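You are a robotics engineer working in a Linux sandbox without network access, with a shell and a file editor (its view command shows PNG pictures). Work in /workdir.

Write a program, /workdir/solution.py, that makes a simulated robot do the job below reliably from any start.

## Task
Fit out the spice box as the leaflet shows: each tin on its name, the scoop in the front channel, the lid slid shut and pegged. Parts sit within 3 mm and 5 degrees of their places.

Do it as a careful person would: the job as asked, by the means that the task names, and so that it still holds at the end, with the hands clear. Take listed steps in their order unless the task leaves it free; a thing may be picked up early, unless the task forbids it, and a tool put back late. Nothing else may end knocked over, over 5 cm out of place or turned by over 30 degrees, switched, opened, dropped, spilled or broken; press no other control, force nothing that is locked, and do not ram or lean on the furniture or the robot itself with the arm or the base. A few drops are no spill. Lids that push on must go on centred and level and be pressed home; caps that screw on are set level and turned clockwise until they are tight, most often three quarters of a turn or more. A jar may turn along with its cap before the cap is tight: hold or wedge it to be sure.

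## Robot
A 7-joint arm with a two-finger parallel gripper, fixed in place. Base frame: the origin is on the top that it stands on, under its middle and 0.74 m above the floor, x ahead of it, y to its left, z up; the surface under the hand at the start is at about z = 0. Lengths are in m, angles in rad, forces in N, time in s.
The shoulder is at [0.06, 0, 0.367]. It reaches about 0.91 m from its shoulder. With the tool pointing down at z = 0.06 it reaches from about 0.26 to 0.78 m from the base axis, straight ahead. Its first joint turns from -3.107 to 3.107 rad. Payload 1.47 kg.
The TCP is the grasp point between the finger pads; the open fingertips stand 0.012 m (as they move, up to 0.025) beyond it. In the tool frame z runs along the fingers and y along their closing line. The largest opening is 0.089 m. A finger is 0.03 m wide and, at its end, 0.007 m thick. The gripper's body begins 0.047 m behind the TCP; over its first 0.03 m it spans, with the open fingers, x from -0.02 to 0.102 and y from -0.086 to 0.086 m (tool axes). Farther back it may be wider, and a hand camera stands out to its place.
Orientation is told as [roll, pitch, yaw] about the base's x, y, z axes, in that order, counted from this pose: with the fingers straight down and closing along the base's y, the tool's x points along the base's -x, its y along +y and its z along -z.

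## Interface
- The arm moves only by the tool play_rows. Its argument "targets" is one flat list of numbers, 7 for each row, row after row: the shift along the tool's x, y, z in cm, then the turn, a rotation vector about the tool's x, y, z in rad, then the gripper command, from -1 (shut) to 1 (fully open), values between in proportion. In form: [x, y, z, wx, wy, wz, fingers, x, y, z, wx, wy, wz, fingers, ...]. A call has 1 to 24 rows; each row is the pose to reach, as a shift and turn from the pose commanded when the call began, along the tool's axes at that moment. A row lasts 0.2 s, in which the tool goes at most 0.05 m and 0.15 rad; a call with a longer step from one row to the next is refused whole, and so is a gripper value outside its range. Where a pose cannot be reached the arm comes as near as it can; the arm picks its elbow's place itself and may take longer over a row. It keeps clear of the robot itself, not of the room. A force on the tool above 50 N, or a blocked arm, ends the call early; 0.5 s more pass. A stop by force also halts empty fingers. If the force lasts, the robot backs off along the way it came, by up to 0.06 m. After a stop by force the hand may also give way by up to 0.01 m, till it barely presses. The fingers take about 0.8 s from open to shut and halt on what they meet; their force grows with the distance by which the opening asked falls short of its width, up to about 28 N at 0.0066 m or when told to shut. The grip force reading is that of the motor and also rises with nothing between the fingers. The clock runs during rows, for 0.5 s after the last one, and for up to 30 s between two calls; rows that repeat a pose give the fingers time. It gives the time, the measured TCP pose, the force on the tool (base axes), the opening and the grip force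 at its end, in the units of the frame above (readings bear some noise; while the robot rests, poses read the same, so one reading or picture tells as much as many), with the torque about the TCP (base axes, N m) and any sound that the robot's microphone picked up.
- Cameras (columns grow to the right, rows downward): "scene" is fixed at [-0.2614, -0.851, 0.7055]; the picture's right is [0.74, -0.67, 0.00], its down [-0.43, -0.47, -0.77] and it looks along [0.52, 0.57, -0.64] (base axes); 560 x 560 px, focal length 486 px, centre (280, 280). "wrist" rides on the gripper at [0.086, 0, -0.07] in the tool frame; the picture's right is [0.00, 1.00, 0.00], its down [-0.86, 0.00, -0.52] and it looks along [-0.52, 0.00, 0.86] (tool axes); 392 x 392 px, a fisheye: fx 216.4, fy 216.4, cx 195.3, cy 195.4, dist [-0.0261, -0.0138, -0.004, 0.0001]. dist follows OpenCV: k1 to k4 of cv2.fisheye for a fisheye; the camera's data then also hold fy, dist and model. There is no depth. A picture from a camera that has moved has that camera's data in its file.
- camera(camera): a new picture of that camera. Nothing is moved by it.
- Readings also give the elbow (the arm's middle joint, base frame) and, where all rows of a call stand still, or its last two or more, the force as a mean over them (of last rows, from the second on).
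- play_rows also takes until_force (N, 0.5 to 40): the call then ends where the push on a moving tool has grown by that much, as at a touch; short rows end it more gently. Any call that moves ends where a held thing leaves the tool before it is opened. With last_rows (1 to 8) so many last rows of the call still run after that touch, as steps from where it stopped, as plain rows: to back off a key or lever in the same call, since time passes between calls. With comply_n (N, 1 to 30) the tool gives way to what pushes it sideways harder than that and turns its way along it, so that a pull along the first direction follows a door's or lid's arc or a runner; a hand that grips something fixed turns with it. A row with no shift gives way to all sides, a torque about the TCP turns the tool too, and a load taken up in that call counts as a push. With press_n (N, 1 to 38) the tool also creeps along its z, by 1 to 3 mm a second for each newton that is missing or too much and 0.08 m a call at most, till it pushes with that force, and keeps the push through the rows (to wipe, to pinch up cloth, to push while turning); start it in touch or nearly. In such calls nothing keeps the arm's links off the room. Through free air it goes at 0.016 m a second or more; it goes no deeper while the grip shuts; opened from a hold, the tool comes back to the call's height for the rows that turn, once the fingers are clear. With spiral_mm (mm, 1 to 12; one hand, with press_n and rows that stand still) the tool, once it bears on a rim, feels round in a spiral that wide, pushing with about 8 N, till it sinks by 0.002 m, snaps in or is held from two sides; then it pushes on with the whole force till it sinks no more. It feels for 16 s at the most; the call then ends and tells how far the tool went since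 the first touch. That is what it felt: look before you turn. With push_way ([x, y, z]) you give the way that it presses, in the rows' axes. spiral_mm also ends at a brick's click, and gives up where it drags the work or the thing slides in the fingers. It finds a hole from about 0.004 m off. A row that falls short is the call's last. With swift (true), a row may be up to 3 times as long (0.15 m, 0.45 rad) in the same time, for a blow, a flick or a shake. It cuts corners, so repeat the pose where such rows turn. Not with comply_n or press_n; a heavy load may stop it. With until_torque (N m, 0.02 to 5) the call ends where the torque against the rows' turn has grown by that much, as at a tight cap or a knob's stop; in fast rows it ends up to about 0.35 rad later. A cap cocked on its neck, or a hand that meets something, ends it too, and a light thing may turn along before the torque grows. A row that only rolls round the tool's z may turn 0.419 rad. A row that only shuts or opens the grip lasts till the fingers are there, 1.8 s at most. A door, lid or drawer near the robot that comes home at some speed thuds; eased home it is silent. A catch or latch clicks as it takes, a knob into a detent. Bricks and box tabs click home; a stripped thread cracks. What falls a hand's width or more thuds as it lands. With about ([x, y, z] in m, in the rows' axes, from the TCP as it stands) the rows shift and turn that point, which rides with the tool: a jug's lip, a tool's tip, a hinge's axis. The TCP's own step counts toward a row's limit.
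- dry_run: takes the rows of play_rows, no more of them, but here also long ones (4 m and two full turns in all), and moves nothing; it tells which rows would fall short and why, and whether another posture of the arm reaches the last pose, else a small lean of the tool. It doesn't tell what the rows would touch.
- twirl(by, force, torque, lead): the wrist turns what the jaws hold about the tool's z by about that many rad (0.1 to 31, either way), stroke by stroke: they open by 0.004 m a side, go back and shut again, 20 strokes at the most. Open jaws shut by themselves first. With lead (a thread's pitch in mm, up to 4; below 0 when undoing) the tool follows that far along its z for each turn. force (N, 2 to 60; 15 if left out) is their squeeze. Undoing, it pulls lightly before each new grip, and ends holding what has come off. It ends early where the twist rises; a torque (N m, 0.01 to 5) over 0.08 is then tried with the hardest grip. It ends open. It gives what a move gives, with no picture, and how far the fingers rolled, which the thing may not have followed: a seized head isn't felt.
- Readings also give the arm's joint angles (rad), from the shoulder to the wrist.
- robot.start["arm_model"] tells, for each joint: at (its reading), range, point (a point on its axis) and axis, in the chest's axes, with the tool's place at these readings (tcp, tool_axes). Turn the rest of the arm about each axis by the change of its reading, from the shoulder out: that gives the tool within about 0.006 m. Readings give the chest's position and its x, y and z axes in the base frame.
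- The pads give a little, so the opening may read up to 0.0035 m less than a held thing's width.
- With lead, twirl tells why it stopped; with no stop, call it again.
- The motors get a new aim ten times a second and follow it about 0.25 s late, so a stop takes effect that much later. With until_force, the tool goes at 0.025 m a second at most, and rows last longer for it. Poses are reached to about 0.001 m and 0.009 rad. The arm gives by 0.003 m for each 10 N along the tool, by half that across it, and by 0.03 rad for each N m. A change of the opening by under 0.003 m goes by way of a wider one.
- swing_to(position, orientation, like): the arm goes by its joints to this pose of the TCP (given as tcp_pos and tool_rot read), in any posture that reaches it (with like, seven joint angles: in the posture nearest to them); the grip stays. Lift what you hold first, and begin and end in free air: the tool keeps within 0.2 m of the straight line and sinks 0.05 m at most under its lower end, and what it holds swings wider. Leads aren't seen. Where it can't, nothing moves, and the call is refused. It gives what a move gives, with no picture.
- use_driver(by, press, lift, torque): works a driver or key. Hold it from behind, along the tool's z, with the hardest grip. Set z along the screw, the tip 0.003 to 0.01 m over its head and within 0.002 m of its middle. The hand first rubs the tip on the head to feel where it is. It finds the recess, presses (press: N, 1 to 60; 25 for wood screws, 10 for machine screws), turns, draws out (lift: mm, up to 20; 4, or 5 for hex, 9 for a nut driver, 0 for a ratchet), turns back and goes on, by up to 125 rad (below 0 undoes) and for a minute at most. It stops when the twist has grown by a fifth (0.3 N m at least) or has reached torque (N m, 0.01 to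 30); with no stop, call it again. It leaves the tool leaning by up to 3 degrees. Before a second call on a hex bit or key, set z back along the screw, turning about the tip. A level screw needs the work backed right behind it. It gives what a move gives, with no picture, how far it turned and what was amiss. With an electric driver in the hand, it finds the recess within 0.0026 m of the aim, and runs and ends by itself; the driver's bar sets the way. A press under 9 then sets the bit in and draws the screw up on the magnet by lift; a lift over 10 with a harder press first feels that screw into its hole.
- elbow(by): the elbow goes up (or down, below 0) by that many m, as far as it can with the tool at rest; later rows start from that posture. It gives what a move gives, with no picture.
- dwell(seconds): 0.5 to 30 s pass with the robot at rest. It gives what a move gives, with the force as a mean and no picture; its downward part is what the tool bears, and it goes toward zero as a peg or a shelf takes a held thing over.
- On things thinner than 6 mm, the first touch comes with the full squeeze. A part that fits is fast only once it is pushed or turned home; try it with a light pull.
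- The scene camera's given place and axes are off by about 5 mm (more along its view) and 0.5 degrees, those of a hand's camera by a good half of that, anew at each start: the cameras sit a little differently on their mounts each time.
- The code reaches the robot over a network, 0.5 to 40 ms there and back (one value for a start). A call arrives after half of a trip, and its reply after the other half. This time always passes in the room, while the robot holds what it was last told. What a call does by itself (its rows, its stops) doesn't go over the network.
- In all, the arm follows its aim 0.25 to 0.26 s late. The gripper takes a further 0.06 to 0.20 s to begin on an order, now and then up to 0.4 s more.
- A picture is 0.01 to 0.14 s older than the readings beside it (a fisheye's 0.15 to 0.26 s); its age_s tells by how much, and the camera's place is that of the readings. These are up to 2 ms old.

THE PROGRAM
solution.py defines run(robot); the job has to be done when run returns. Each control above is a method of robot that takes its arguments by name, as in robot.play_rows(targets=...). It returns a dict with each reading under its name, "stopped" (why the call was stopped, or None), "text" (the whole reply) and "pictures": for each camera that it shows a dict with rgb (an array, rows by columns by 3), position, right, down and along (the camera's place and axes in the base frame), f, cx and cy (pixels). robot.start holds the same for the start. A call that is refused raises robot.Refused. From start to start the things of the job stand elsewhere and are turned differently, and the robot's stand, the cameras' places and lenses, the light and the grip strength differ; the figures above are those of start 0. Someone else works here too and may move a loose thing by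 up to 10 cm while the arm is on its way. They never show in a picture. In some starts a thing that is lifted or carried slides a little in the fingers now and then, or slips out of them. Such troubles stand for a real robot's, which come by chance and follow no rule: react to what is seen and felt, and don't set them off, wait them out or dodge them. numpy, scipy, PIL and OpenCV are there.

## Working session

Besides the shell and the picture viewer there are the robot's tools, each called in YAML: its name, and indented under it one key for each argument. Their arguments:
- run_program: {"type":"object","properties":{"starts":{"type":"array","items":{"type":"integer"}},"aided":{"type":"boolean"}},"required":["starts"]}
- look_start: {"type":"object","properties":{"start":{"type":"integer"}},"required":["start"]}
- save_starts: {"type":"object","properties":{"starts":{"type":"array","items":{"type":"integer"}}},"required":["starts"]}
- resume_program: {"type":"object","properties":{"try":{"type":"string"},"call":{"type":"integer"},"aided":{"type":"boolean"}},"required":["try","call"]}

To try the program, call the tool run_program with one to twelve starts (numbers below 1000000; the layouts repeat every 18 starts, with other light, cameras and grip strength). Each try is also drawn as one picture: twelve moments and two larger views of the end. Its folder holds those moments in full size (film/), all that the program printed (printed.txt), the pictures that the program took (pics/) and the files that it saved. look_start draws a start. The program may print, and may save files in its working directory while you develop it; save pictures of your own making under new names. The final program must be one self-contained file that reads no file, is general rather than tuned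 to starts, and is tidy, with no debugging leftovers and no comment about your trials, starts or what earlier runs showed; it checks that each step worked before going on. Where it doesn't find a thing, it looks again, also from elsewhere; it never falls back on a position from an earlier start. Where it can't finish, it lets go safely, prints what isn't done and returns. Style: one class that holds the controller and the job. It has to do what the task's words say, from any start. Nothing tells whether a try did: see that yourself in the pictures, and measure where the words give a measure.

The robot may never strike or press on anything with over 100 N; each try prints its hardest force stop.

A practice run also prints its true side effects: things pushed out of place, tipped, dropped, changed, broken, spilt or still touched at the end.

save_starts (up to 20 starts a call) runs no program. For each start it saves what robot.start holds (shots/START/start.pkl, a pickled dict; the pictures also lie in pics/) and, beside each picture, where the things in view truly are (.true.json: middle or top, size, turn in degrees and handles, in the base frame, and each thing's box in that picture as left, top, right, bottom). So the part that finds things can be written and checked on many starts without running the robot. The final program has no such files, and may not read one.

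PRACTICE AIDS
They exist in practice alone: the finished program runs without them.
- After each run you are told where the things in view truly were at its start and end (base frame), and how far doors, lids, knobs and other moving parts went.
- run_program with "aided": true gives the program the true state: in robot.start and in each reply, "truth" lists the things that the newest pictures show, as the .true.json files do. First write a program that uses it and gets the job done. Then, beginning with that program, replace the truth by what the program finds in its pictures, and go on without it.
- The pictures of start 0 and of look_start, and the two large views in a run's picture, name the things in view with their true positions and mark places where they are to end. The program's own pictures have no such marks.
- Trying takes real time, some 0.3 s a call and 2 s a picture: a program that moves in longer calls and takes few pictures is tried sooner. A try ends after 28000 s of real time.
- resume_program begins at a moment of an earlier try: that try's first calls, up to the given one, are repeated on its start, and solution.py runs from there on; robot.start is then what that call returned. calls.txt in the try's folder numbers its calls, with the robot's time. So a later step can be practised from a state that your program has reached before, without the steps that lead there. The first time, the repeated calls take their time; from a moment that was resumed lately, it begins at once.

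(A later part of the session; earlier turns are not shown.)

```bash
cd /workdir; cat src/job.py
```

```text
    # ---------------------------------------------------------------- handling

    @staticmethod
    def grasps(name, pose):
        """(cost, the hand's pose in the part's frame) for the ways to take a part that can go on to its place."""
        if name == 'peg' and 1.3 < tilt_of(pose) < 1.85:
            level = inv(pose) @ frame(apply(pose, np.array([0, 0, 29 * MM])), np.arctan2(pose[1, 2], pose[0, 2]))
            return [(0, level @ mm(-10.6, 0, 5.1, pitch=45) @ mm(z=25))]
        if tilt_of(pose) > (0.55 if name in (*TINS, 'lid') else 0.2):
            return []
        if name == 'long divider':
            return [(0, mm(0, 0, 50, yaw)) for yaw in (0, 180)]
        if name == 'short divider':
            return [(0, mm(yaw=yaw) @ mm(22, 0, 50)) for yaw in (0, 180)]
        if name == 'scoop':
            return [(0.3 * (yaw == 0), mm(-25, 0, 28.5, yaw)) for yaw in (0, 180)]
        if name == 'lid':
            return [(abs(yaw) / 30 + back / 60 + abs(lean) / 12, mm(z=20, yaw=yaw + back, pitch=lean) @ mm(z=16 + abs(lean) / 8))
                    for yaw in range(-30, 31, 15) for back in (0, 180) for lean in (0, -15, 15)]
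        if name == 'peg':
            return [(0, mm(z=48, yaw=yaw)) for yaw in range(0, 360, 20)]
        return [(abs(lean) / 10, mm(z=40, yaw=yaw, pitch=lean) @ mm(z=19.5 + abs(lean) / 4)) for yaw in (0, 90, 180, 270) for lean in (0, -12)]

    @staticmethod
    def seats(name, place, grasp):
        """(cost, pose in the box's frame) in which a part may be let go."""
        if name == 'scoop':
            return [(0, place @ mm(55, 1.5, 0) @ mm(pitch=14) @ mm(-55))]
        if name == 'peg' and tilt_of(grasp) > 0.3:
            return [(abs(yaw) / 20, place @ frame(yaw=yaw * DEG - np.arctan2(grasp[1, 2], grasp[0, 2]))) for yaw in (0, -20, 20, -40, 40, -70, 70)]
        if name == 'peg':
            return [(abs(yaw) / 200, place @ frame(yaw=yaw * DEG - angles(grasp)[0])) for yaw in range(-180, 180, 45)]
        if name in TINS:
            return [(3 * (yaw != 0), place @ mm(yaw=yaw)) for yaw in (0, 90, 180, 270)]
        return [(0, place @ mm(yaw=yaw)) for yaw in (0, 180)[:1 + ('divider' in name)]]

    def awkward(self, T):
        """The cost of taking a part with the hand at a pose; it is high near poses that have failed."""
        tips = T @ mm(z=-20)
        return self.strain(T) + sum(3 for B in self.blocked if np.linalg.norm((B @ mm(z=-20) - tips)[:3, 3]) < 0.012
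                                    and tilt_of(inv(B) @ T) < 0.35 and abs(B[:3, 1] @ T[:3, 1]) > 0.9)

    def open_way(self, T, wide, near, margin=0.001):
        """Whether the open hand can come down its axis to a pose."""
        return not (any(self.collides(T @ mm(z=z), wide, self.room, 0.005) for z in (0, 60)) or self.collides(T, wide, [ROBOT], 0.01)
                    or any(self.collides(T @ mm(z=z), wide, near, margin) for z in (0, 10, 25, 45)))

    def options(self, name, pose, place, near):
        """(cost, grasp, seat), the best first, for each way to take a part and fit it that looks clear."""
        out, (usual, width, _) = [], JAWS[name]
        for cost, T in self.grasps(name, pose):
            wide = next((wide for wide in (usual, width + 0.006) if self.open_way(pose @ T, wide, near)), None)
            cost += sum(0.3 * self.collides(pose @ T, usual, near, margin) for margin in (0.003, 0.006))
            for extra, seat in self.seats(name, place, T) if wide else ():
                ends = [self.box @ seat @ T] + [self.box @ frame((RUN_UP, 0, 0)) @ seat @ T] * (name == 'lid')
                out.append((cost + extra + (wide < usual) + self.awkward(pose @ T) + sum(map(self.strain, ends))
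                            + 0.05 * turn_of(inv(self.hand) @ pose @ T), grip(T, width, wide), seat))
        return sorted((option for option in out if option[0] < 10), key=first)

    @staticmethod
    def landing_costs(name, grasp):
        """The cost of each landing for a part held so: endless where the hand would lean too far or meet the table or the box."""
        costs, poses = landings(name)
        lean = np.arccos(np.clip(poses[:, 2, :3] @ grasp.held[:3, 2], -1, 1)) / DEG
        points = apply(grasp.held, np.vstack([hand_points(grasp.width), hand_points(grasp.wide)]))
        x, z = (points @ poses[:, k, :3].T + poses[:, k, 3] for k in (0, 2))
        walled = ((x > -0.001) & (z < 0.072)).any(0) & (np.abs(poses[:, 2, 0]) > 0.9) & (name in DIVIDERS)
        drop = np.maximum(0, -z.min(0) / MM)
        return np.where((lean < 76) & (drop < 2.5) & ~walled, costs + (lean / 50) ** 2 + drop / 2, np.inf)

    @staticmethod
    def bites(name, pose, near, pads, spares, margin):
        """(cost, grasp) for each way to put the open fingers round a part, by the given pads and spare openings."""
        model = SHAPES[name]
        close = [thing for thing in near + [(model, pose)] if within(apply(pose, model.hull), [thing], 0.06).any()]
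        for cost, pinch, width, twists in pinches(name, pose):
            places = np.array([mm(aside, 0, finger_reach(width) - depth) for _, aside, depth in pads])
            for roll, turn, (tight, spare) in product(twists, range(0, 360, 10), spares):
                hand, squared = pinch @ mm(roll=roll) @ mm(pitch=turn), pinch @ mm(pitch=turn)
                lean = tilt_of(pose @ hand) / DEG
                if lean < 58:
                    wide = round(width * (np.cos(roll * DEG) + 0.85 * abs(np.sin(roll * DEG))) + spare, 4)
                    fingers = apply(pose @ hand, places[:, None, :3, 3] + hand_points(wide)[hand_points(wide)[:, 2] < 0.005])
                    for k in np.flatnonzero(~within(fingers.reshape(-1, 3), close, margin).reshape(len(pads), -1).any(1)):
                        for pad in (places[k], places[k] @ mm(yaw=180)):
                            yield cost + pads[k][0] + tight + abs(roll) / 25 + (lean / 50) ** 2, grip(hand @ pad, width, wide, squared @ pad)

    def regrasps(self, name, pose, near):
        """Ways to take a part that only serve to lay it down better, the best first; those by a finger's very corner come last."""
        itself = [(SHAPES[name], np.eye(4))]
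        roomy = [(0, 0.02 if on_end(name, pose) else 0.012), (0.6, 0.0065)]
        for pads, spares, margin in ((FIRM_PADS, roomy, 0.001), (FIRM_PADS + SLIGHT_PADS, [(0, 0.0065), (0.6, 0.004)], 0.001),
                                     (FIRM_PADS + SLIGHT_PADS, [(0, 0.0032)], -0.0004)):
            found = [(cost + self.awkward(pose @ grasp.T) + self.landing_costs(name, grasp).min(), grasp)
                     for cost, grasp in sorted(self.bites(name, pose, near, pads, spares, margin), key=first)[:6000]]
            closing = 0.0015 if spares is roomy else margin - 0.0005
            for cost, grasp in sorted(found, key=first):
                part = local(grasp.T, SHAPES[name].hull)
                if (cost < 22 and part[np.abs(part[:, 0] + 0.035) < 0.07, 2].max() < 0.038
                        and not self.collides(grasp.held, grasp.width, itself, -0.001)
                        and not any(self.collides(grasp.T @ mm(z=z), grasp.wide, itself, margin) for z in (0, 8, 20))
                        and not any(self.collides(pose @ grasp.T, w, self.known(), closing) for w in (grasp.width, round((grasp.width + grasp.wide) / 2, 4)))
                        and self.open_way(pose @ grasp.T, grasp.wide, near, margin)):
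                    self.note('regrasp', round(cost, 1), grasp.T, grasp.width, grasp.wide)
                    yield grasp

    def neighbours(self, name, pose, views):
        """What stands so near a part that the fingers have to mind it; other loose parts count once it has strayed."""
        near = [TABLE, (SHAPES['box'], self.box)] + self.boards + self.clips + self.contents()
        point = apply(pose, SHAPES[name].middle)
        loose = {other for other, _ in STEPS[len(self.fitted) + 1:]} if len(views) > 1 else set()
        for other in sorted(loose | ({'block'} if loose or name == 'peg' else set())):
            model, hiding = SHAPES[other], self.known() + [(SHAPES[name], pose)]
            for _, T in self.scan(model, mm(z=16 if other == 'scoop' else 10), views, point, 0.07 + model.hull[:, 0].max(), 0.002, hiding, most=1 + (other == 'short divider')):
                T = self.fit(model, T, views, (2, 2, 0, 0, 0, 3 * bool(model.period)), hiding)
                if np.prod(self.support(model, T, views, hiding)) > 0.4 and np.linalg.norm((apply(T, model.middle) - point)[:2]) > 0.012:
                    self.note('near', other, T)
                    near += [(model, T)] + ([(CLIPS[other], T)] if other in CLIPS else [])
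        return near

    @staticmethod
    def raised(T, rise):
        """A pose of the hand that is higher by some mm; beside the robot's plate a leaning hand draws back along itself."""
        up = mm(z=rise) @ T
        return up if tilt_of(T) < 0.1 or plate_gap(up[None, :3, 3]) > 0.09 else T @ mm(z=rise)

    def down_and_up(self, goal):
        return [goal @ mm(z=60), goal @ mm(z=22), goal, mm(z=14) @ goal, self.raised(mm(z=14) @ goal, 26)]

    def can_take(self, pose, grasp):
        return self.reachable(self.down_and_up(pose @ grasp.T), grasp.wide)

    def read_name(self, name, pose, view):
        """A tin's pose with the yaw that its name gives; a name that shows badly is looked at from other sides."""
        readings = [self.lettering(name, pose, view)]
        for turn in (120, 240):
            if max(map(first, readings)) < 0.45:
                readings.append(self.lettering(name, pose, self.look_at(pose[:3, 3], angles(view.hand)[0] + turn * DEG, 0.13, 3)))
        return max(readings, key=first)[1]

    def look_again(self, name, pose, views):
        """A part's pose with one more picture, taken from right above it."""
        middle = apply(pose, SHAPES[name].middle)
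        rests = [frame((-middle[0], -middle[1], 0)) @ pose]
        if len(views) == 1:
            rests += [laid(name, 90 * (tilt_of(pose) > 1), 0, z) for z in self.levels(name, middle, 0)]
        mark, now = self.spot(name, views + [self.look()], middle, 0.008, rests)
        if mark < 0.33:
            raise Trouble(f'the {name} is no longer where it was seen')
        spins = (0, 180) if SHAPES[name].period else range(360)
        return min((now @ mm(yaw=spin) for spin in spins), key=lambda T: turn_of(inv(pose) @ T))

    def take(self, name, pose, grasp, views=None):
        """Grip a part; with the pictures that showed it, look once more first."""
        self.opening = grasp.wide
        self.travel(pose @ grasp.T @ mm(z=60))
        if not self.in_reach(self.down_and_up(pose @ grasp.T)):
            self.escape()
            self.travel(pose @ grasp.T @ mm(z=60))
        pose = self.look_again(name, pose, views) if views else pose
        goal, middle = pose @ grasp.T, apply(pose, SHAPES[name].middle)
        self.last_seen = middle * (1, 1, 0)
        self.blocked.append(goal)
        self.settle(goal @ mm(z=22))
        # Fingertips that go down almost to a top feel for that top, then rise by their arc.
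        low = (apply(goal, hand_points(grasp.width))[:, 2].min() < apply(pose, SHAPES[name].hull)[:, 2].min() + 0.002
               or self.collides(mm(z=-2.5) @ goal, grasp.width, self.woodwork(), 0))
        arc = (finger_reach(grasp.width) - finger_reach(grasp.wide)) * MM
        met = self.touch(goal @ frame((0, 0, -(arc + 0.002) * low)), 3, 0.002)
        if met and (inv(goal) @ self.hand)[2, 3] > 0.003:
            raise Trouble(f'the fingers met something on their way to the {name}')
        if met:
            self.move(frame((0, 0, arc + 0.0005)) @ self.hand, rest=1)
        elif np.abs((inv(goal) @ self.hand)[:2, 3]).max() > 0.6 * MM:
            self.settle(goal)
        self.fingers(0)
        self.note('grip', name, self.state['width'], inv(goal) @ self.hand, met)
        if not grasp.width - 0.002 < self.state['width'] < grasp.width + 0.005:
            raise Trouble(f'the fingers did not close on the {name}')
        # The pads centre and square the part, so only the hand's miss along their faces counts.
        miss = inv(goal) @ self.hand
        self.gripped = self.carried = inv(grasp.held @ frame(miss[:3, 3] * (1, 0, 1), pitch=angles(miss)[1]))
        self.held, self.grasp, self.blocked = name, grasp, []
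        self.last_seen, self.standing, self.ceiling = None, None, 0.0
        self.emptied.append(middle)
        self.parked = [p for p in self.parked if np.linalg.norm((p - middle)[:2]) > 0.06]

    def lift(self):
        """Draw the part just taken out of its holder, giving way to any push from the side, and bring it out from under the robot's plate."""
        rise = 24 if self.held == 'peg' else 14
        top = self.hand[2, 3] + rise * MM
        for _ in range(6):
            push = np.array(self.state['ft_force']) * (1, 1, 0)
            if np.linalg.norm(push) > 2.5:
                self.note('relieve', push)
                self.move(mm(*0.15 * push) @ self.hand, rest=1)
            if not self.touch(frame((0, 0, top - self.hand[2, 3])) @ self.hand, 8, 0.004):
                break
        else:
            self.let_go(self.grasp.wide)
            raise Trouble('the part does not come free')
        self.move(self.raised(self.hand, 40 - rise), step=0.015)
        out = frame((*0.01 * (self.hand[:2, 3] - AXIS) / radius(self.hand[:3, 3]), 0))
        clear = self.hand
        while plate_gap(apply(clear, self.load())) < 0.012 or (self.held == 'lid' and radius(clear[:3, 3]) < 0.21):
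            clear = out @ clear
        self.move(clear, step=0.015)

    def check_hold(self, view):
        """Measure how a tin, the lid or the peg sits in the fingers now; it may have slid down or swung between the pads."""
        model, pivot = SHAPES[self.held], frame((view.hand @ mm(z=-18))[:3, 3], angles(view.hand)[0])
        play = {'peg': (0.3, 0.3, 2, 0.5, 0.7, 0), 'lid': (0.7, 0.7, 2, 2, 3, 2)}.get(self.held, (0.4, 0.4, 2, 0.7, 2, 0))

        def fitted(start):
            T = self.fit(model, pivot @ start @ inv(pivot) @ view.hand @ self.gripped, [view], play, pivot=pivot)
            return self.support(model, T, [view])[0], inv(view.hand) @ T

        mark, self.carried = fitted(np.eye(4))
        spin = max(range(-40, 41, 4), key=lambda yaw: fitted(mm(yaw=yaw))[0]) if self.held == 'lid' and mark < 0.65 else 0
        swings = (0,) if self.held == 'peg' else (0, -4, 4, -9, 9)
        slid = max((fitted(mm(z=z, pitch=pitch) @ mm(yaw=spin)) for z in (0, -3, -6, -9) for pitch in swings), key=first)
        self.note('hold', self.held, round(mark, 2), mm(z=18) @ self.carried @ inv(self.gripped) @ mm(z=-18),
                  round(slid[0], 2), mm(z=18) @ slid[1] @ inv(self.gripped) @ mm(z=-18))
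        if self.held == 'lid' and slid[0] < 0.45:
            raise Trouble('the lid has shifted in the fingers')
        if slid[0] > mark + 0.12:
            self.gripped = self.carried = slid[1]

    def hand_for(self, pose):
< truncated lines 230-482 >
...   self.settle(at(0, low + 3))

    def slot_in(self, name, seat):
        """Put a divider down between its ribs."""
        for aside in (0, 0.8, -0.8):
            self.line_up(mm(z=85) @ seat)
            self.gauge(name, seat @ mm(y=aside))
            aim = self.feel_down(seat @ mm(y=aside), 0.0455 if name == 'long divider' else 0.042, 0.7)
            for force in (3, 6, 10):
                self.touch(self.hand_for(mm(z=-3) @ aim), force)
                self.note('home', inv(seat) @ self.held_pose())
                if self.depth_left(seat) < 0.002:
                    return self.let_go()
            self.move(frame((0, 0, 0.085 - self.depth_left(seat))) @ self.hand, step=0.008)
        raise Trouble(f'the {name} does not go down')

    def set_down(self, aim):
        """Shift a part that stands near its seat right over it, and let it go."""
        self.move(mm(z=1.2) @ self.hand)
        self.settle(self.hand_for(frame((0, 0, self.depth_left(aim))) @ aim), 0.3 * MM)
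        self.touch(mm(z=-3) @ self.hand, 1.2, 0.001)
        self.let_go()

    def lower_in(self, name, seat):
        """Lower a tin or the scoop into the box until it stands."""
        self.line_up(mm(z=75 if name in TINS else 48) @ seat)
        self.settle(self.hand_for(mm(z=54 if name in TINS else 26) @ seat), 0.6 * MM)
        aim = self.feel_down(seat, 0.008, 1.5 if name in TINS else 0.8)
        if np.abs((self.held_pose() - aim)[:2, 3]).max() > 0.6 * MM:
            self.set_down(aim)
        else:
            self.let_go()

    def in_groove(self):
        """Whether the hand holds the lid with its nose in the box."""
        x, y, z = self.held_pose()[:3, 3]
        return self.held == 'lid' and -0.005 < x < RUN_UP - 0.005 and abs(y) < 0.008 and 0.05 < z < 0.066

    def start_lid(self, seat):
        """Bring the lid in between the side walls with its nose dipped, let the low wall lift it level, and push it into the groove."""
        def at(out, up):
            return frame((out, 0, up * MM)) @ seat

        for up in (4.5, 7, 2.5, 4.5):
            self.move(frame((0, 0, max(0, 0.015 - self.depth_left(seat)))) @ self.hand, step=0.008)
            self.line_up(at(RUN_UP, 16))
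            knob, nose = apply(self.carried, MM * np.array([(0, 0, 20), (-90, 0, 0)]))
            dip = frame(knob, pitch=np.copysign(3.5 * DEG, nose[0])) @ frame(-knob)
            self.settle(self.hand_for(at(RUN_UP, up + 5.5)) @ dip)
            self.touch(self.hand_for(at(0.172, up + 5.5)) @ dip, 8, 0.002)
            self.note('porch', inv(seat) @ self.held_pose(), self.state['ft_force'])
            if self.held_pose()[0, 3] - seat[0, 3] < 0.178:
                self.move(self.hand_for(at(0.172, 0)) @ dip, step=0.002)
                self.gripped = self.carried = inv(dip) @ self.carried
                self.touch(self.hand_for(at(0.135, 0.3)), 8, 0.002)
                view, level = self.look(), self.carried
                self.check_hold(view)
                runs = self.lid_runs(view)
                self.note('entered', runs, inv(seat) @ self.held_pose(), self.state['ft_force'])
                if runs and self.held_pose()[0, 3] - seat[0, 3] < 0.15 and turn_of(self.held_pose()) < 4.5 * DEG:
                    self.carried = level
                    return
            self.back_out()
        raise Trouble('the lid does not enter its groove')

    def lid_runs(self, view):
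        """Track the box; False if the lid shoves it instead of sliding in it."""
        before = self.box
        self.track_box(view)
        return self.box[:3, 0] @ self.state['ft_force'] < 5.5 and np.linalg.norm((self.box - before)[:3, 3]) < 0.006

    def back_out(self):
        """Draw the lid out of its groove."""
        self.touch(self.box @ frame((RUN_UP + 0.004 - self.held_pose()[0, 3], 0, 0)) @ inv(self.box) @ self.hand, 14, 0.004)

    def slide_lid(self, seat):
        """Slide the lid home by stages, each checked by eye and by feel."""
        if not self.in_groove():
            self.start_lid(seat)
        for _ in range(12):
            out = self.held_pose()[0, 3] - seat[0, 3]
            goal = -0.003 if out < 0.03 else max(out - 0.062, 0.015)
            step = frame((goal - out, -self.held_pose()[1, 3], 0))
            self.move(mm(z=np.clip(0.25 * self.state['ft_force'][2], -1, 1)) @ self.hand, rest=1)
            self.touch(self.box @ step @ inv(self.box) @ self.hand, 6 if goal > 0 else 12, 0.004)
            runs = self.lid_runs(self.look())
            self.note('slide', runs, inv(seat) @ self.held_pose(), self.box, self.state['ft_force'])
            if goal < 0 and self.held_pose()[0, 3] - seat[0, 3] < 0.002:
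                return self.let_go()
            if not runs and goal > 0:
                break
        raise Trouble('the lid jams in its groove')

    def push_peg(self, seat):
        """Feel the peg's height on the lid, then put it through the lid into the box's hole."""
        self.line_up(mm(-10, 0, 50) @ seat)
        if not self.touch(self.hand_for(mm(-10, 0, 12) @ seat), 1.0, 0.002):
            raise Trouble('the peg did not meet the lid')
        self.carried = inv(self.hand) @ frame((0, 0, 0.02 - self.depth_left(seat))) @ self.hand @ self.carried
        self.move(self.hand_for(mm(-10, 0, 23) @ seat))
        self.settle(self.hand_for(mm(z=23) @ seat), 0.3 * MM)
        aim = self.feel_down(seat, 0.017, 1.2)
        for force in (3, 8, 15):
            self.touch(self.hand_for(mm(z=-2) @ aim), force, 0.002)
            self.note('peg', inv(seat) @ self.held_pose(), self.state['ft_force'])
            if self.depth_left(seat) < 0.002:
                break
        if self.depth_left(seat) > 0.008:
            raise Trouble('the peg does not go in')
        self.let_go()

    def press(self, point, force, shift=(0, 0, 0)):
        """Press the shut fingertips on a point of the box's frame and drag them by a shift; returns how much higher than the point they bore."""
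        stands = [self.box @ frame(point, yaw) @ mm(z=finger_reach(0)) for yaw in (0, np.pi)]
        goal = min(stands, key=lambda T: self.strain(T) + 0.1 * turn_of(inv(self.hand) @ T))
        self.opening = 0.0
        self.travel(goal @ mm(z=45))
        self.settle(goal @ mm(z=12))
        self.touch(goal @ mm(z=-3), force, 0.002)
        high = (self.hand - goal)[2, 3]
        self.note('press', round(high / MM, 1), np.round(np.array(shift) / MM, 1), self.state['ft_force'])
        if np.any(shift) and high < 0.004:
            end = frame(self.box[:3, :3] @ shift) @ self.hand
            self.play([self.hand] * 4 + self.route([end], step=0.0015)[:18] + [end] * 2, press_n=force)
        if not self.go(self.hand @ mm(z=50), step=0.012):
            self.escape()
        return high

    def seated(self, name, seat):
        """Look at a part's seat; the part's pose in the box's frame, or None if it is not there."""
        model, height = SHAPES[name], 0.19 if name in ('lid', 'long divider') else 0.12 if name in TINS else 0.15
        self.fitted.append((model, seat))
        try:
            for _ in range(2):
                view = self.look_at(apply(self.box @ seat, model.middle), angles(self.hand)[0], height, 8)
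                if self.see_box(view):
                    break
        finally:
            self.fitted.pop()
        others = [(SHAPES['box'], self.box)] + self.contents()
        if name == 'scoop':
            fits = [self.fit(model, self.greyest(self.box @ seat, view), [view], (0.2, 0.2, 0.2, 0, 0, 2), others, reaches=(2, 1.5))]
        else:
            fits = [self.fit(model, self.box @ mm(x) @ seat, [view], (2, 2, 0.5, 0, 0, 2 * bool(model.period)), others, reaches=(4, 3, 2, 1.5))
                    for x in ((0, 4, 8) if name == 'lid' else (0,))]
        (edges, paints), T = max(((self.support(model, T, [view], others), T) for T in fits), key=lambda f: f[0][0])
        if name in TINS:
            clearness, turned = self.lettering(name, T, view)
            T = turned if clearness > 0.38 else T
        self.note('seated', name, round(edges, 2), round(paints, 2), inv(self.box @ seat) @ T)
        enough = [(0.55, -1)] if name in DIVIDERS else [(0.55, 0.35), (0.15, 0.55)] if name == 'scoop' else [(0.55, 0.1), (0.35, 0.35)]
        return inv(self.box) @ T if any(edges > least and paints > paint for least, paint in enough) else None

    def make_good(self, name, place, seat):
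        """Check that a part is in its place, and bring it there if it is a little off."""
        if name == 'peg':
            if abs(self.press(apply(place, np.array([0, 0, 36 * MM])), 8) + 0.001) > 0.003:
                raise Trouble('the peg is not home')
            return
        seat = place if name == 'scoop' else seat
        for tries_left in (2, 1, 0):
            pose = self.seated(name, seat)
            if pose is None:
                raise Trouble(f'the {name} is not in its place')
            off, spin = (pose - seat)[:3, 3] * (1, 1, 0), angles(inv(seat) @ pose)[0] * (name in TINS)
            allowed = 0.0028 if not tries_left else 0.0014 if name == 'scoop' else 0.0018
            if name in DIVIDERS or np.linalg.norm(off) < allowed and (abs(spin) < 3.2 * DEG or not tries_left):
                return
            if tries_left and name == 'scoop':
                self.press(apply(place, MM * np.array([-25, 1, 12])) + (off[0], 1.5 * max(0, off[1]), 0), 4, -1.15 * off)
            elif tries_left:
                turn = frame(yaw=np.clip(0.85 * spin, -0.3, 0.3))
                self.take(name, self.box @ frame(off) @ seat @ turn, grip(inv(turn) @ self.grasp.T, *JAWS[name][1:]))
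                (self.slide_lid if name == 'lid' else self.set_down)(seat)
        raise Trouble(f'the {name} does not stay in its place')

    def make_room(self):
        """If the robot's plate or column is in the way of the lid's run-up, slide the box round until it is not."""
        rim = MM * np.array([p for p in lattice(np.linspace(-96, 96, 13), np.linspace(-81, 81, 11), [0]) if abs(p[0]) > 95 or abs(p[1]) > 80])

        def room(T):
            start = T @ frame((RUN_UP + 0.002, 0, 0))
            return min(plate_gap(apply(start, rim * (0.98, 0.93, 1))), radius(start[:3, 3]) - 0.18)

        for _ in range(3):
            if room(self.box) > 0.006:
                return
            middle, yaw = self.box[:3, 3], angles(self.box)[0]
            gap = self.free_table([self.look_at(middle, bearing(middle) + turn * DEG, 0.3, 5) for turn in (90, 180, 270)] + self.overview, 'box')
            shifts = lattice(np.arange(-0.12, 0.121, 0.01), np.arange(-0.12, 0.121, 0.01), np.arange(-120, 121, 6) * DEG)
            for dx, dy, turn in sorted(shifts, key=lambda s: np.hypot(s[0], s[1]) + 0.1 * abs(s[2])):
                way = [frame(middle + np.array([dx, dy, 0]) * min(1, 2 * s), yaw + turn * s * s) for s in np.linspace(1, 0.125, 8)][::-1]
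                if room(way[-1]) > 0.022 and all(gap(apply(T, rim)).min() > 0.006 and plate_gap(apply(T, rim)) > 0.004 for T in way):
                    break
            else:
                raise Trouble('there is no room to slide the lid in')
            grips = [mm(-3.5, y, 78, turn) for y in (-76, 76) for turn in (0, 180)]
            grip = min(grips, key=lambda g: max(self.strain(T @ g) for T in [self.box] + way) + 20 * max(0, 0.09 - plate_gap((self.box @ g)[None, :3, 3])))
            self.note('room', way[-1], grip)
            self.opening = 0.02
            self.travel(self.box @ grip @ mm(z=60))
            before = self.box
            if not self.see_box(self.look()) or np.linalg.norm((self.box - before)[:3, 3]) > 0.005:
                continue
            self.settle(self.box @ grip @ mm(z=22))
            if not self.touch(self.box @ grip, 5):
                self.fingers(0)
                for T in way:
                    self.move(T @ grip, step=0.008)
                self.box = way[-1]
                self.fingers(0.02)
            self.move(self.hand @ mm(z=50), step=0.015)
            self.see_box(self.look_at(self.box[:3, 3], angles(self.hand)[0], 0.2))
            self.note('moved', self.box)

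    def fit_part(self, name, place):
        if name == 'lid':
            self.make_room()
        seat = self.fetch(name, place)
        if name == 'lid':
            self.slide_lid(seat)
        elif name == 'peg':
            self.push_peg(seat)
        elif 'divider' in name:
            self.slot_in(name, seat)
        elif self.held:
            self.lower_in(name, seat)
        self.make_good(name, place, seat)
        self.fitted.append((SHAPES[name], place))
        self.last_seen, self.blocked = None, []

    def recover(self, place, again=False):
        """Draw the hand back, empty it, and see where the box is now."""
        if self.held and self.in_groove():
            self.back_out()
        if not self.held and self.opening == 0 and self.state['width'] > 0.002:
            self.fingers(min(self.state['width'] + 0.006, OPEN))
        if not self.held:
            self.go(self.hand @ mm(z=30), step=0.012)
        free = self.go(frame((0, 0, max(0.0, self.clear_height(self.hand) - self.hand[2, 3]))) @ self.hand, step=0.012)
        if self.box is not None and (again or not free):
            self.escape()
        if self.held:
            self.set_aside(self.held, place)
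        if self.box is not None:
            self.see_box(self.look_at(self.box[:3, 3], angles(self.hand)[0], 0.22, 5))

    def prepare(self):
        views = self.survey()
        self.find_box(views)
        self.find_walls(views)
        self.take_stock(views)
        self.make_room()

    def persist(self, action, place=None, tries=10):
        """Do one step, starting it afresh after a mishap; True once it has worked."""
        for _ in range(tries):
            try:
                action()
                return True
            except self.mishaps as trouble:
                print(f'Mishap: {trouble}.')
                self.note('TROUBLE', trouble)
            for again in (False, True):
                try:
                    self.recover(place, again)
                    break
                except self.mishaps as trouble:
                    print(f'Mishap: {trouble}.')
                    self.note('TROUBLE', trouble)
        return False

    def run(self):
        if self.fitted or self.persist(self.prepare):
            for name, place in STEPS[len(self.fitted):]:
                self.checkpoint()
                if not self.persist(lambda: self.fit_part(name, place), place):
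                    break
        with suppress(*self.mishaps):
            if self.held:
                self.touch(frame((0, 0, -self.hand[2, 3])) @ self.hand, 2, 0.005)
                self.let_go(self.grasp.wide)
            self.go(frame((0, 0, 0.08)) @ self.hand)
        left = [name for name, _ in STEPS[len(self.fitted):]]
        print('Not done: ' + ', '.join(left) + '.' if left else 'The spice box is fitted out, shut and pegged.')
```

```bash
cd /workdir; sed -n 228,485p src/job.py
```

```text
    def hand_for(self, pose):
        """The hand's pose that puts the held part at a pose in the box's frame."""
        return self.box @ pose @ inv(self.carried)

    def held_pose(self):
        """The held part's pose in the box's frame."""
        return inv(self.box) @ self.hand @ self.carried

    def line_up(self, pose):
        """Bring the held part to a pose in the box's frame, measuring both the box and the hold there."""
        for _ in range(4):
            self.travel(self.hand_for(pose))
            view = self.look()
            if self.held in (*TINS, 'lid', 'peg'):
                self.check_hold(view)
            if self.see_box(view) and np.linalg.norm((self.hand_for(pose) - self.hand)[:3, 3]) < 0.008:
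                return
        raise Trouble('the box keeps moving')

    def depth_left(self, seat):
        return self.held_pose()[2, 3] - seat[2, 3]

    def let_go(self, opening=None):
        name = self.part_with()
        self.fingers(opening or JAWS[name][2])
        self.move(self.hand @ mm(z=20), step=0.008)
        if not self.go(self.hand @ mm(z=25) if opening else frame((0, 0, 0.05)) @ self.hand):
            self.escape()

    def clearings(self, name, rest):
        """(cost, pose) for a part let go in some way on free table; a divider on end is to lean on a wall of the box."""
        model, gap = SHAPES[name], self.free_table(self.overview)
        if on_end(name, rest):
            walls = [self.box @ mm(yaw=yaw) @ mm(-4 - (80.5 if yaw % 180 else 95.5), y) for yaw in range(0, 360, 90) for y in (-45, -20, 20, 45)]
            return [(8 * (gap(apply(T, MM * lattice([-18], (-24, 0, 24), [0]))).min() < 0.003), T @ rest) for T in walls]
        size = np.linalg.norm((model.hull - model.middle)[:, :2], axis=1).max()
        spots = lattice(np.arange(0, 0.7, 0.02), np.arange(-0.6, 0.6, 0.02), [0])
        room = np.min([gap(spots)] + [np.linalg.norm((spots - p)[:, :2], axis=1) - 0.05 for p in self.parked], axis=0)
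        costs = 60 * np.maximum(0, size + 0.05 - room) + 1.5 * np.linalg.norm(spots - self.hand[:3, 3], axis=1)
        costs += 1.5 * within(spots + (0, 0, 0.01), self.room, size + 0.15)
        costs[(radius(spots) < 0.27) | (radius(spots) > 0.55) | (plate_gap(spots[:, None]) < size + 0.04)] = np.inf
        out = []
        for _ in range(5):
            spot = spots[costs.argmin()]
            out += [(costs.min(), frame(spot, yaw * DEG) @ rest) for yaw in range(0, 360, 20)]
            costs[np.linalg.norm(spots - spot, axis=1) < 0.08] = np.inf
        return out

    def parking(self, name, place):
        """A pose on the table for the held part, in reach of the hand as it holds it now and as it will take it next."""
        costs, rests, near = self.landing_costs(name, self.grasp), landings(name)[1], [(SOLID_BOX, self.box)]
        tall = near + [(slab(*model.blocks[0, 1, :2] / MM, 58), T) for model, T in self.boards]

        def cost(T):
            goal = T @ inv(self.carried)
            yaw, pitch, roll = angles(goal)
            if self.grasps(name, T):
                ahead = min([option[0] for option in self.options(name, T, place, near)] + [10])
            else:
                later = T @ mm(40 * T[2, 0], 0, 22, pitch=45 * T[2, 0]) @ mm(z=15) if on_end(name, T) else frame(goal[:3, 3], yaw, -pitch, -roll)
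                ahead = min(self.strain(later @ mm(yaw=yaw)) + 10 * self.collides(later @ mm(yaw=yaw), self.grasp.wide, self.room, 0.01) for yaw in (0, 180))
            return (self.strain(goal) + ahead + 3 * self.collides(goal, self.grasp.wide, tall, 0.005)
                    + sum(1.5 for p in self.emptied if np.linalg.norm((p - apply(T, SHAPES[name].middle))[:2]) < 0.04)
                    + 30 * (not self.open_way(goal, self.grasp.wide, near) or self.collides(goal, self.grasp.wide, self.room, 0.02, self.load())))

        for k in np.argsort(costs)[:min(6, np.isfinite(costs).sum())]:
            for mark, T in sorted(((extra + cost(T), T) for extra, T in self.clearings(name, rests[k])), key=first)[:8]:
                goal = T @ inv(self.carried)
                later = self.options(name, T, place, near)[:4]
                if (mark < 25 and self.reachable([frame((0, 0, 0.04)) @ goal, goal, goal @ mm(z=45)], self.opening)
                        and (not later or any(self.can_take(T, grasp) for _, grasp, _ in later))):
                    self.note('park', round(costs[k], 1), round(mark, 1), T, goal)
                    return T
        raise Trouble(f'found no place to lay the {name} down')

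    def set_aside(self, name, place):
        """Put the held part down in the best way that its grasp allows."""
        for _ in range(3):
            pose = self.parking(name, place)
            goal = pose @ inv(self.carried)
            self.travel(frame((0, 0, max(0.03, self.clear_height(goal) - goal[2, 3]))) @ goal)
            self.touch(frame((0, 0, -0.012)) @ goal, 1.5, 0.003)
            if self.hand[2, 3] - goal[2, 3] < 0.016:
                break
            self.parked.append(apply(pose, SHAPES[name].middle))
        else:
            raise Trouble(f'something is in the way wherever the {name} is to be laid down')
        if 'divider' in name and tilt_of(pose) < 0.1:
            self.touch(frame((0, 0, -0.006)) @ self.hand, 4, 0.002)
        elif on_end(name, pose):
            self.move(mm(z=1.5) @ self.hand)
            lean = pose[:2, 0] * pose[2, 0]
            self.touch(mm(*10 * lean / np.linalg.norm(lean)) @ self.hand, 0.7, 0.001)
            self.touch(mm(z=-4) @ self.hand, 0.7, 0.001)
        self.note('laid', self.hand @ self.carried)
        pose = self.hand @ self.carried
        self.let_go(self.grasp.width + 0.012)
        if on_end(name, pose):
            self.standing, self.ceiling = pose, apply(pose, SHAPES[name].hull)[:, 2].max() + 0.02

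    def drag_clear(self, name, pose, near):
        """Hook the shut fingers behind a part that cannot be gripped where it lies, and draw it toward free room."""
        model = SHAPES[name]
        hull, middle = apply(pose, model.hull), apply(pose, model.middle)
        low, top = hull[:, 2].min(), hull[:, 2].max()
        beside = [thing for thing in near + self.room if not within(np.array([[*middle[:2], low - 0.004]]), [thing], 0)[0]]

        def crowding(yaw):
            way = [hull + far * frame(yaw=yaw)[:3, 0] for far in (0.015, 0.035, 0.055)]
            return (sum(within(points, beside, margin).mean() for points in way for margin in (0, 0.012, 0.03))
                    + 60 * max(0, 0.08 - plate_gap(way[-1])))

        yaws = sorted(np.arange(0, 360, 20) * DEG, key=crowding)[:3]
        for z, yaw, lean in product((max(top - 0.009, low + 0.001), top - 0.003), yaws, (0, 15, 30, 36, 42)):
            start = frame((*middle[:2], z), yaw)
            hooks = [start @ mm(-back, pitch=lean) @ mm(-15, 0, finger_reach(0), 180) for back in range(4, 60, 2)]
            hook = next((mm(*-2 * start[:3, 0]) @ T for T in hooks if self.open_way(T, 0.0, near + [(model, pose)])), None)
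            if hook is not None and self.reachable([mm(z=7) @ hook @ mm(z=50), mm(z=7) @ hook, hook], 0.0):
                break
        else:
            raise Trouble(f'found no way to take the {name}')
        self.opening, self.last_seen = 0.0, (middle + 0.04 * start[:3, 0]) * (1, 1, 0)
        self.travel(mm(z=7) @ hook @ mm(z=50))
        self.settle(mm(z=7) @ hook @ mm(z=15))
        if self.touch(mm(z=7) @ hook, 2, 0.002) or self.touch(hook, 2, 0.002):
            self.move(mm(z=1) @ self.hand)
        self.note('hook', hook, self.hand)
        stations = [mm(*far * start[:3, 0]) @ self.hand for far in range(5, 56, 5)]
        free = list(takewhile(lambda T: not self.collides(mm(z=1) @ T, 0.0, near + self.room, 0.0), stations))
        for rise in (0, 0.5, 1, 1.5):
            met = self.touch(mm(z=rise) @ (free or stations[:1])[-1], 1.5)
            self.note('dragged', len(free), self.hand, self.state['ft_force'])
            if not met or np.hypot(*self.state['ft_force'][:2]) > 1.5:
                break
        self.move(mm(*-4 * start[:3, 0]) @ self.hand @ mm(z=40), step=0.012)

    def tip_up(self, name, pose, near):
        """Raise the knob of a tin that lies in a cell: one pad draws the upper rim of its top back and up."""
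        rim = max(apply(pose, MM * ring(23.5, 30, 72)), key=itemgetter(2))
        start = frame(rim, np.arctan2(pose[1, 2], pose[0, 2]) - np.pi / 2)
        for depth, (wide, roll), gap in product((7, 5, 3.5), ((37, 8), (37, 14), (37, 2), (22, 16), (22, 24)), (3, 5, 7, 1.2)):
            hook = start @ mm(0, gap, -depth, roll=-roll) @ mm(0, -wide / 2, finger_reach(wide * MM))
            hook = min(hook, hook @ mm(yaw=180), key=self.strain)
            if self.open_way(hook, wide * MM, near + [(SHAPES[name], pose)], 0) and self.reachable([hook @ mm(z=50), hook], wide * MM):
                break
        else:
            raise Trouble(f'the {name} is stuck in a cell')
        self.opening = wide * MM
        self.travel(hook @ mm(z=50))
        self.settle(hook @ mm(z=15))
        self.touch(hook, 2, 0.002)
        self.note('tip', depth, wide, roll, gap, inv(hook) @ self.hand)
        self.fingers(0)
        self.touch(mm(z=16) @ self.hand, 14, 0.002)
        self.fingers(wide * MM)
        self.move(self.hand @ mm(z=30), step=0.012)

    def fetch(self, name, place):
        """Find a part and take it in a way that suits its place, turning it over first if need be; returns its seat.

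        A scoop that lies the right way in its channel is left there.
        """
        pose, views = self.find(name)
        if name in CLIPS and len(views) == 1 and pose[2, 3] > 0.008:
            self.clips.append((CLIPS[name], pose))
        for turns_left in range(7, -1, -1):
            off = inv(self.box @ place) @ pose
            if name == 'scoop' and turn_of(off) < 0.15 and (np.abs(off[:3, 3]) < (0.03, 0.008, 0.004)).all():
                return place
            if len(views) > 1:
                self.last_seen = apply(pose, SHAPES[name].middle) * (1, 1, 0)
                self.ceiling = max(self.ceiling, apply(pose, SHAPES[name].hull)[:, 2].max() + 0.015)
            near = self.neighbours(name, pose, views)
            pose = self.read_name(name, pose, views[0]) if name in TINS and tilt_of(pose) < 0.55 else pose
            for _, grasp, seat in self.options(name, pose, place, near)[:8]:
                if self.can_take(pose, grasp):
                    self.note('take', name, round(_, 1), pose @ grasp.T)
                    self.take(name, pose, grasp, views)
                    if not self.in_groove():
                        self.lift()
                    return seat
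            if not turns_left:
                break
            if len(views) == 1:
                mark, pose, views = self.study(name, apply(pose, SHAPES[name].middle))
                if mark > 0.36:
                    continue
                raise Trouble(f'the {name} is not where it seemed to be')
            if name in TINS and 0.96 < tilt_of(pose) < 1.8 and within(apply(pose, SHAPES[name].middle)[None], [(SOLID_BOX, self.box)], -0.02)[0]:
                self.tip_up(name, pose, near)
            elif grasp := next((g for g in islice(self.regrasps(name, pose, near), 60) if self.can_take(pose, g)), None):
                self.take(name, pose, grasp)
                self.lift()
                self.set_aside(name, place)
            else:
                self.drag_clear(name, pose, near)
            pose, views = self.find(name)
        raise Trouble(f'the {name} could not be turned the right way up')

    # ------------------------------------------------------------- the fitting

    def feel_down(self, seat, depth, step):
        """Lower the held part to within a depth of its seat; where it catches, try a few steps to each side."""
        ring_out = [(0, 1), (0, -1), (1, 0), (-1, 0), (1, 1), (-1, -1), (-1, 1), (1, -1), (0, 2), (0, -2), (2, 0), (-2, 0)]
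        aim, lowest = seat, 1.0
        while True:
            self.touch(self.hand_for(frame((0, 0, depth - 0.004 if depth > 0.02 else -0.005)) @ aim), 1.2, 0.002)
            left = self.depth_left(seat)
            self.note('down', self.held, inv(seat) @ self.held_pose())
            if left < depth:
                return aim
            if left < lowest - 0.002:
                lowest, centre, nudges = left, aim, list(ring_out)
            if not nudges:
                raise Trouble(f'the {self.held} does not go in')
            aim = mm(*step * seat[:2, :2] @ nudges.pop(0)) @ centre
            self.move(frame((0, 0, 0.0025)) @ self.hand)
            self.settle(self.hand_for(frame((0, 0, left + 0.0025)) @ aim))

    def gauge(self, name, seat):
        """Feel how a divider sits in the fingers, against the low wall and the high wall that it goes between."""
        way, reach, low, gap = {'long divider': ((-1, 0, 0), 82.3, 58, 0.75), 'short divider': ((0, 1, 0), 54, 54, 0.55)}[name]
        way = np.array(way, float)

        def at(shift, z):
            return self.hand_for(mm(*way * shift + (0, 0, z - 10)) @ seat)

        def correct(change):
            self.carried = inv(self.hand) @ self.box @ change @ self.held_pose()

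        def drop(shift, z):
            """How much lower than thought the divider hangs where it comes down on a wall's top."""
            self.move(at(shift, 10 + self.depth_left(seat) / MM), step=0.01)
            if not self.touch(at(shift, z - 15), 1.0, 0.002):
                raise Trouble(f"the {name} did not meet the box's wall")
            return 10 + self.depth_left(seat) / MM - z

        for _ in range(3):
            back = drop(-10, low)
            if abs(back) < 1.2:
                break
            self.move(frame((0, 0, 0.03)) @ self.hand, step=0.01)
            front = drop(7, 69)
            middle = frame(self.held_pose()[:3, 3])
            correct(mm(z=-(front + back) / 2) @ middle @ twist(np.r_[0, 0, 0, np.cross((0, 0, 1), way) * (front - back) / (2 * reach - 8)]) @ inv(middle))
            self.note('gauge', round(back, 1), round(front, 1))
            self.move(at(7, 82), step=0.01)
        self.move(at(-10, low + 3))
        if not self.touch(at(8, low + 3), 0.7, 0.001):
            raise Trouble(f"the {name} did not meet the box's wall")
        shift = gap - (self.held_pose() - seat)[:3, 3] @ way / MM
        self.note('wall', round(back, 1), round(shift, 1))
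        correct(mm(*way * shift))
        self.settle(at(0, low + 3))

    def slot_in(self, name, seat):
        """Put a divider down between its ribs."""
```

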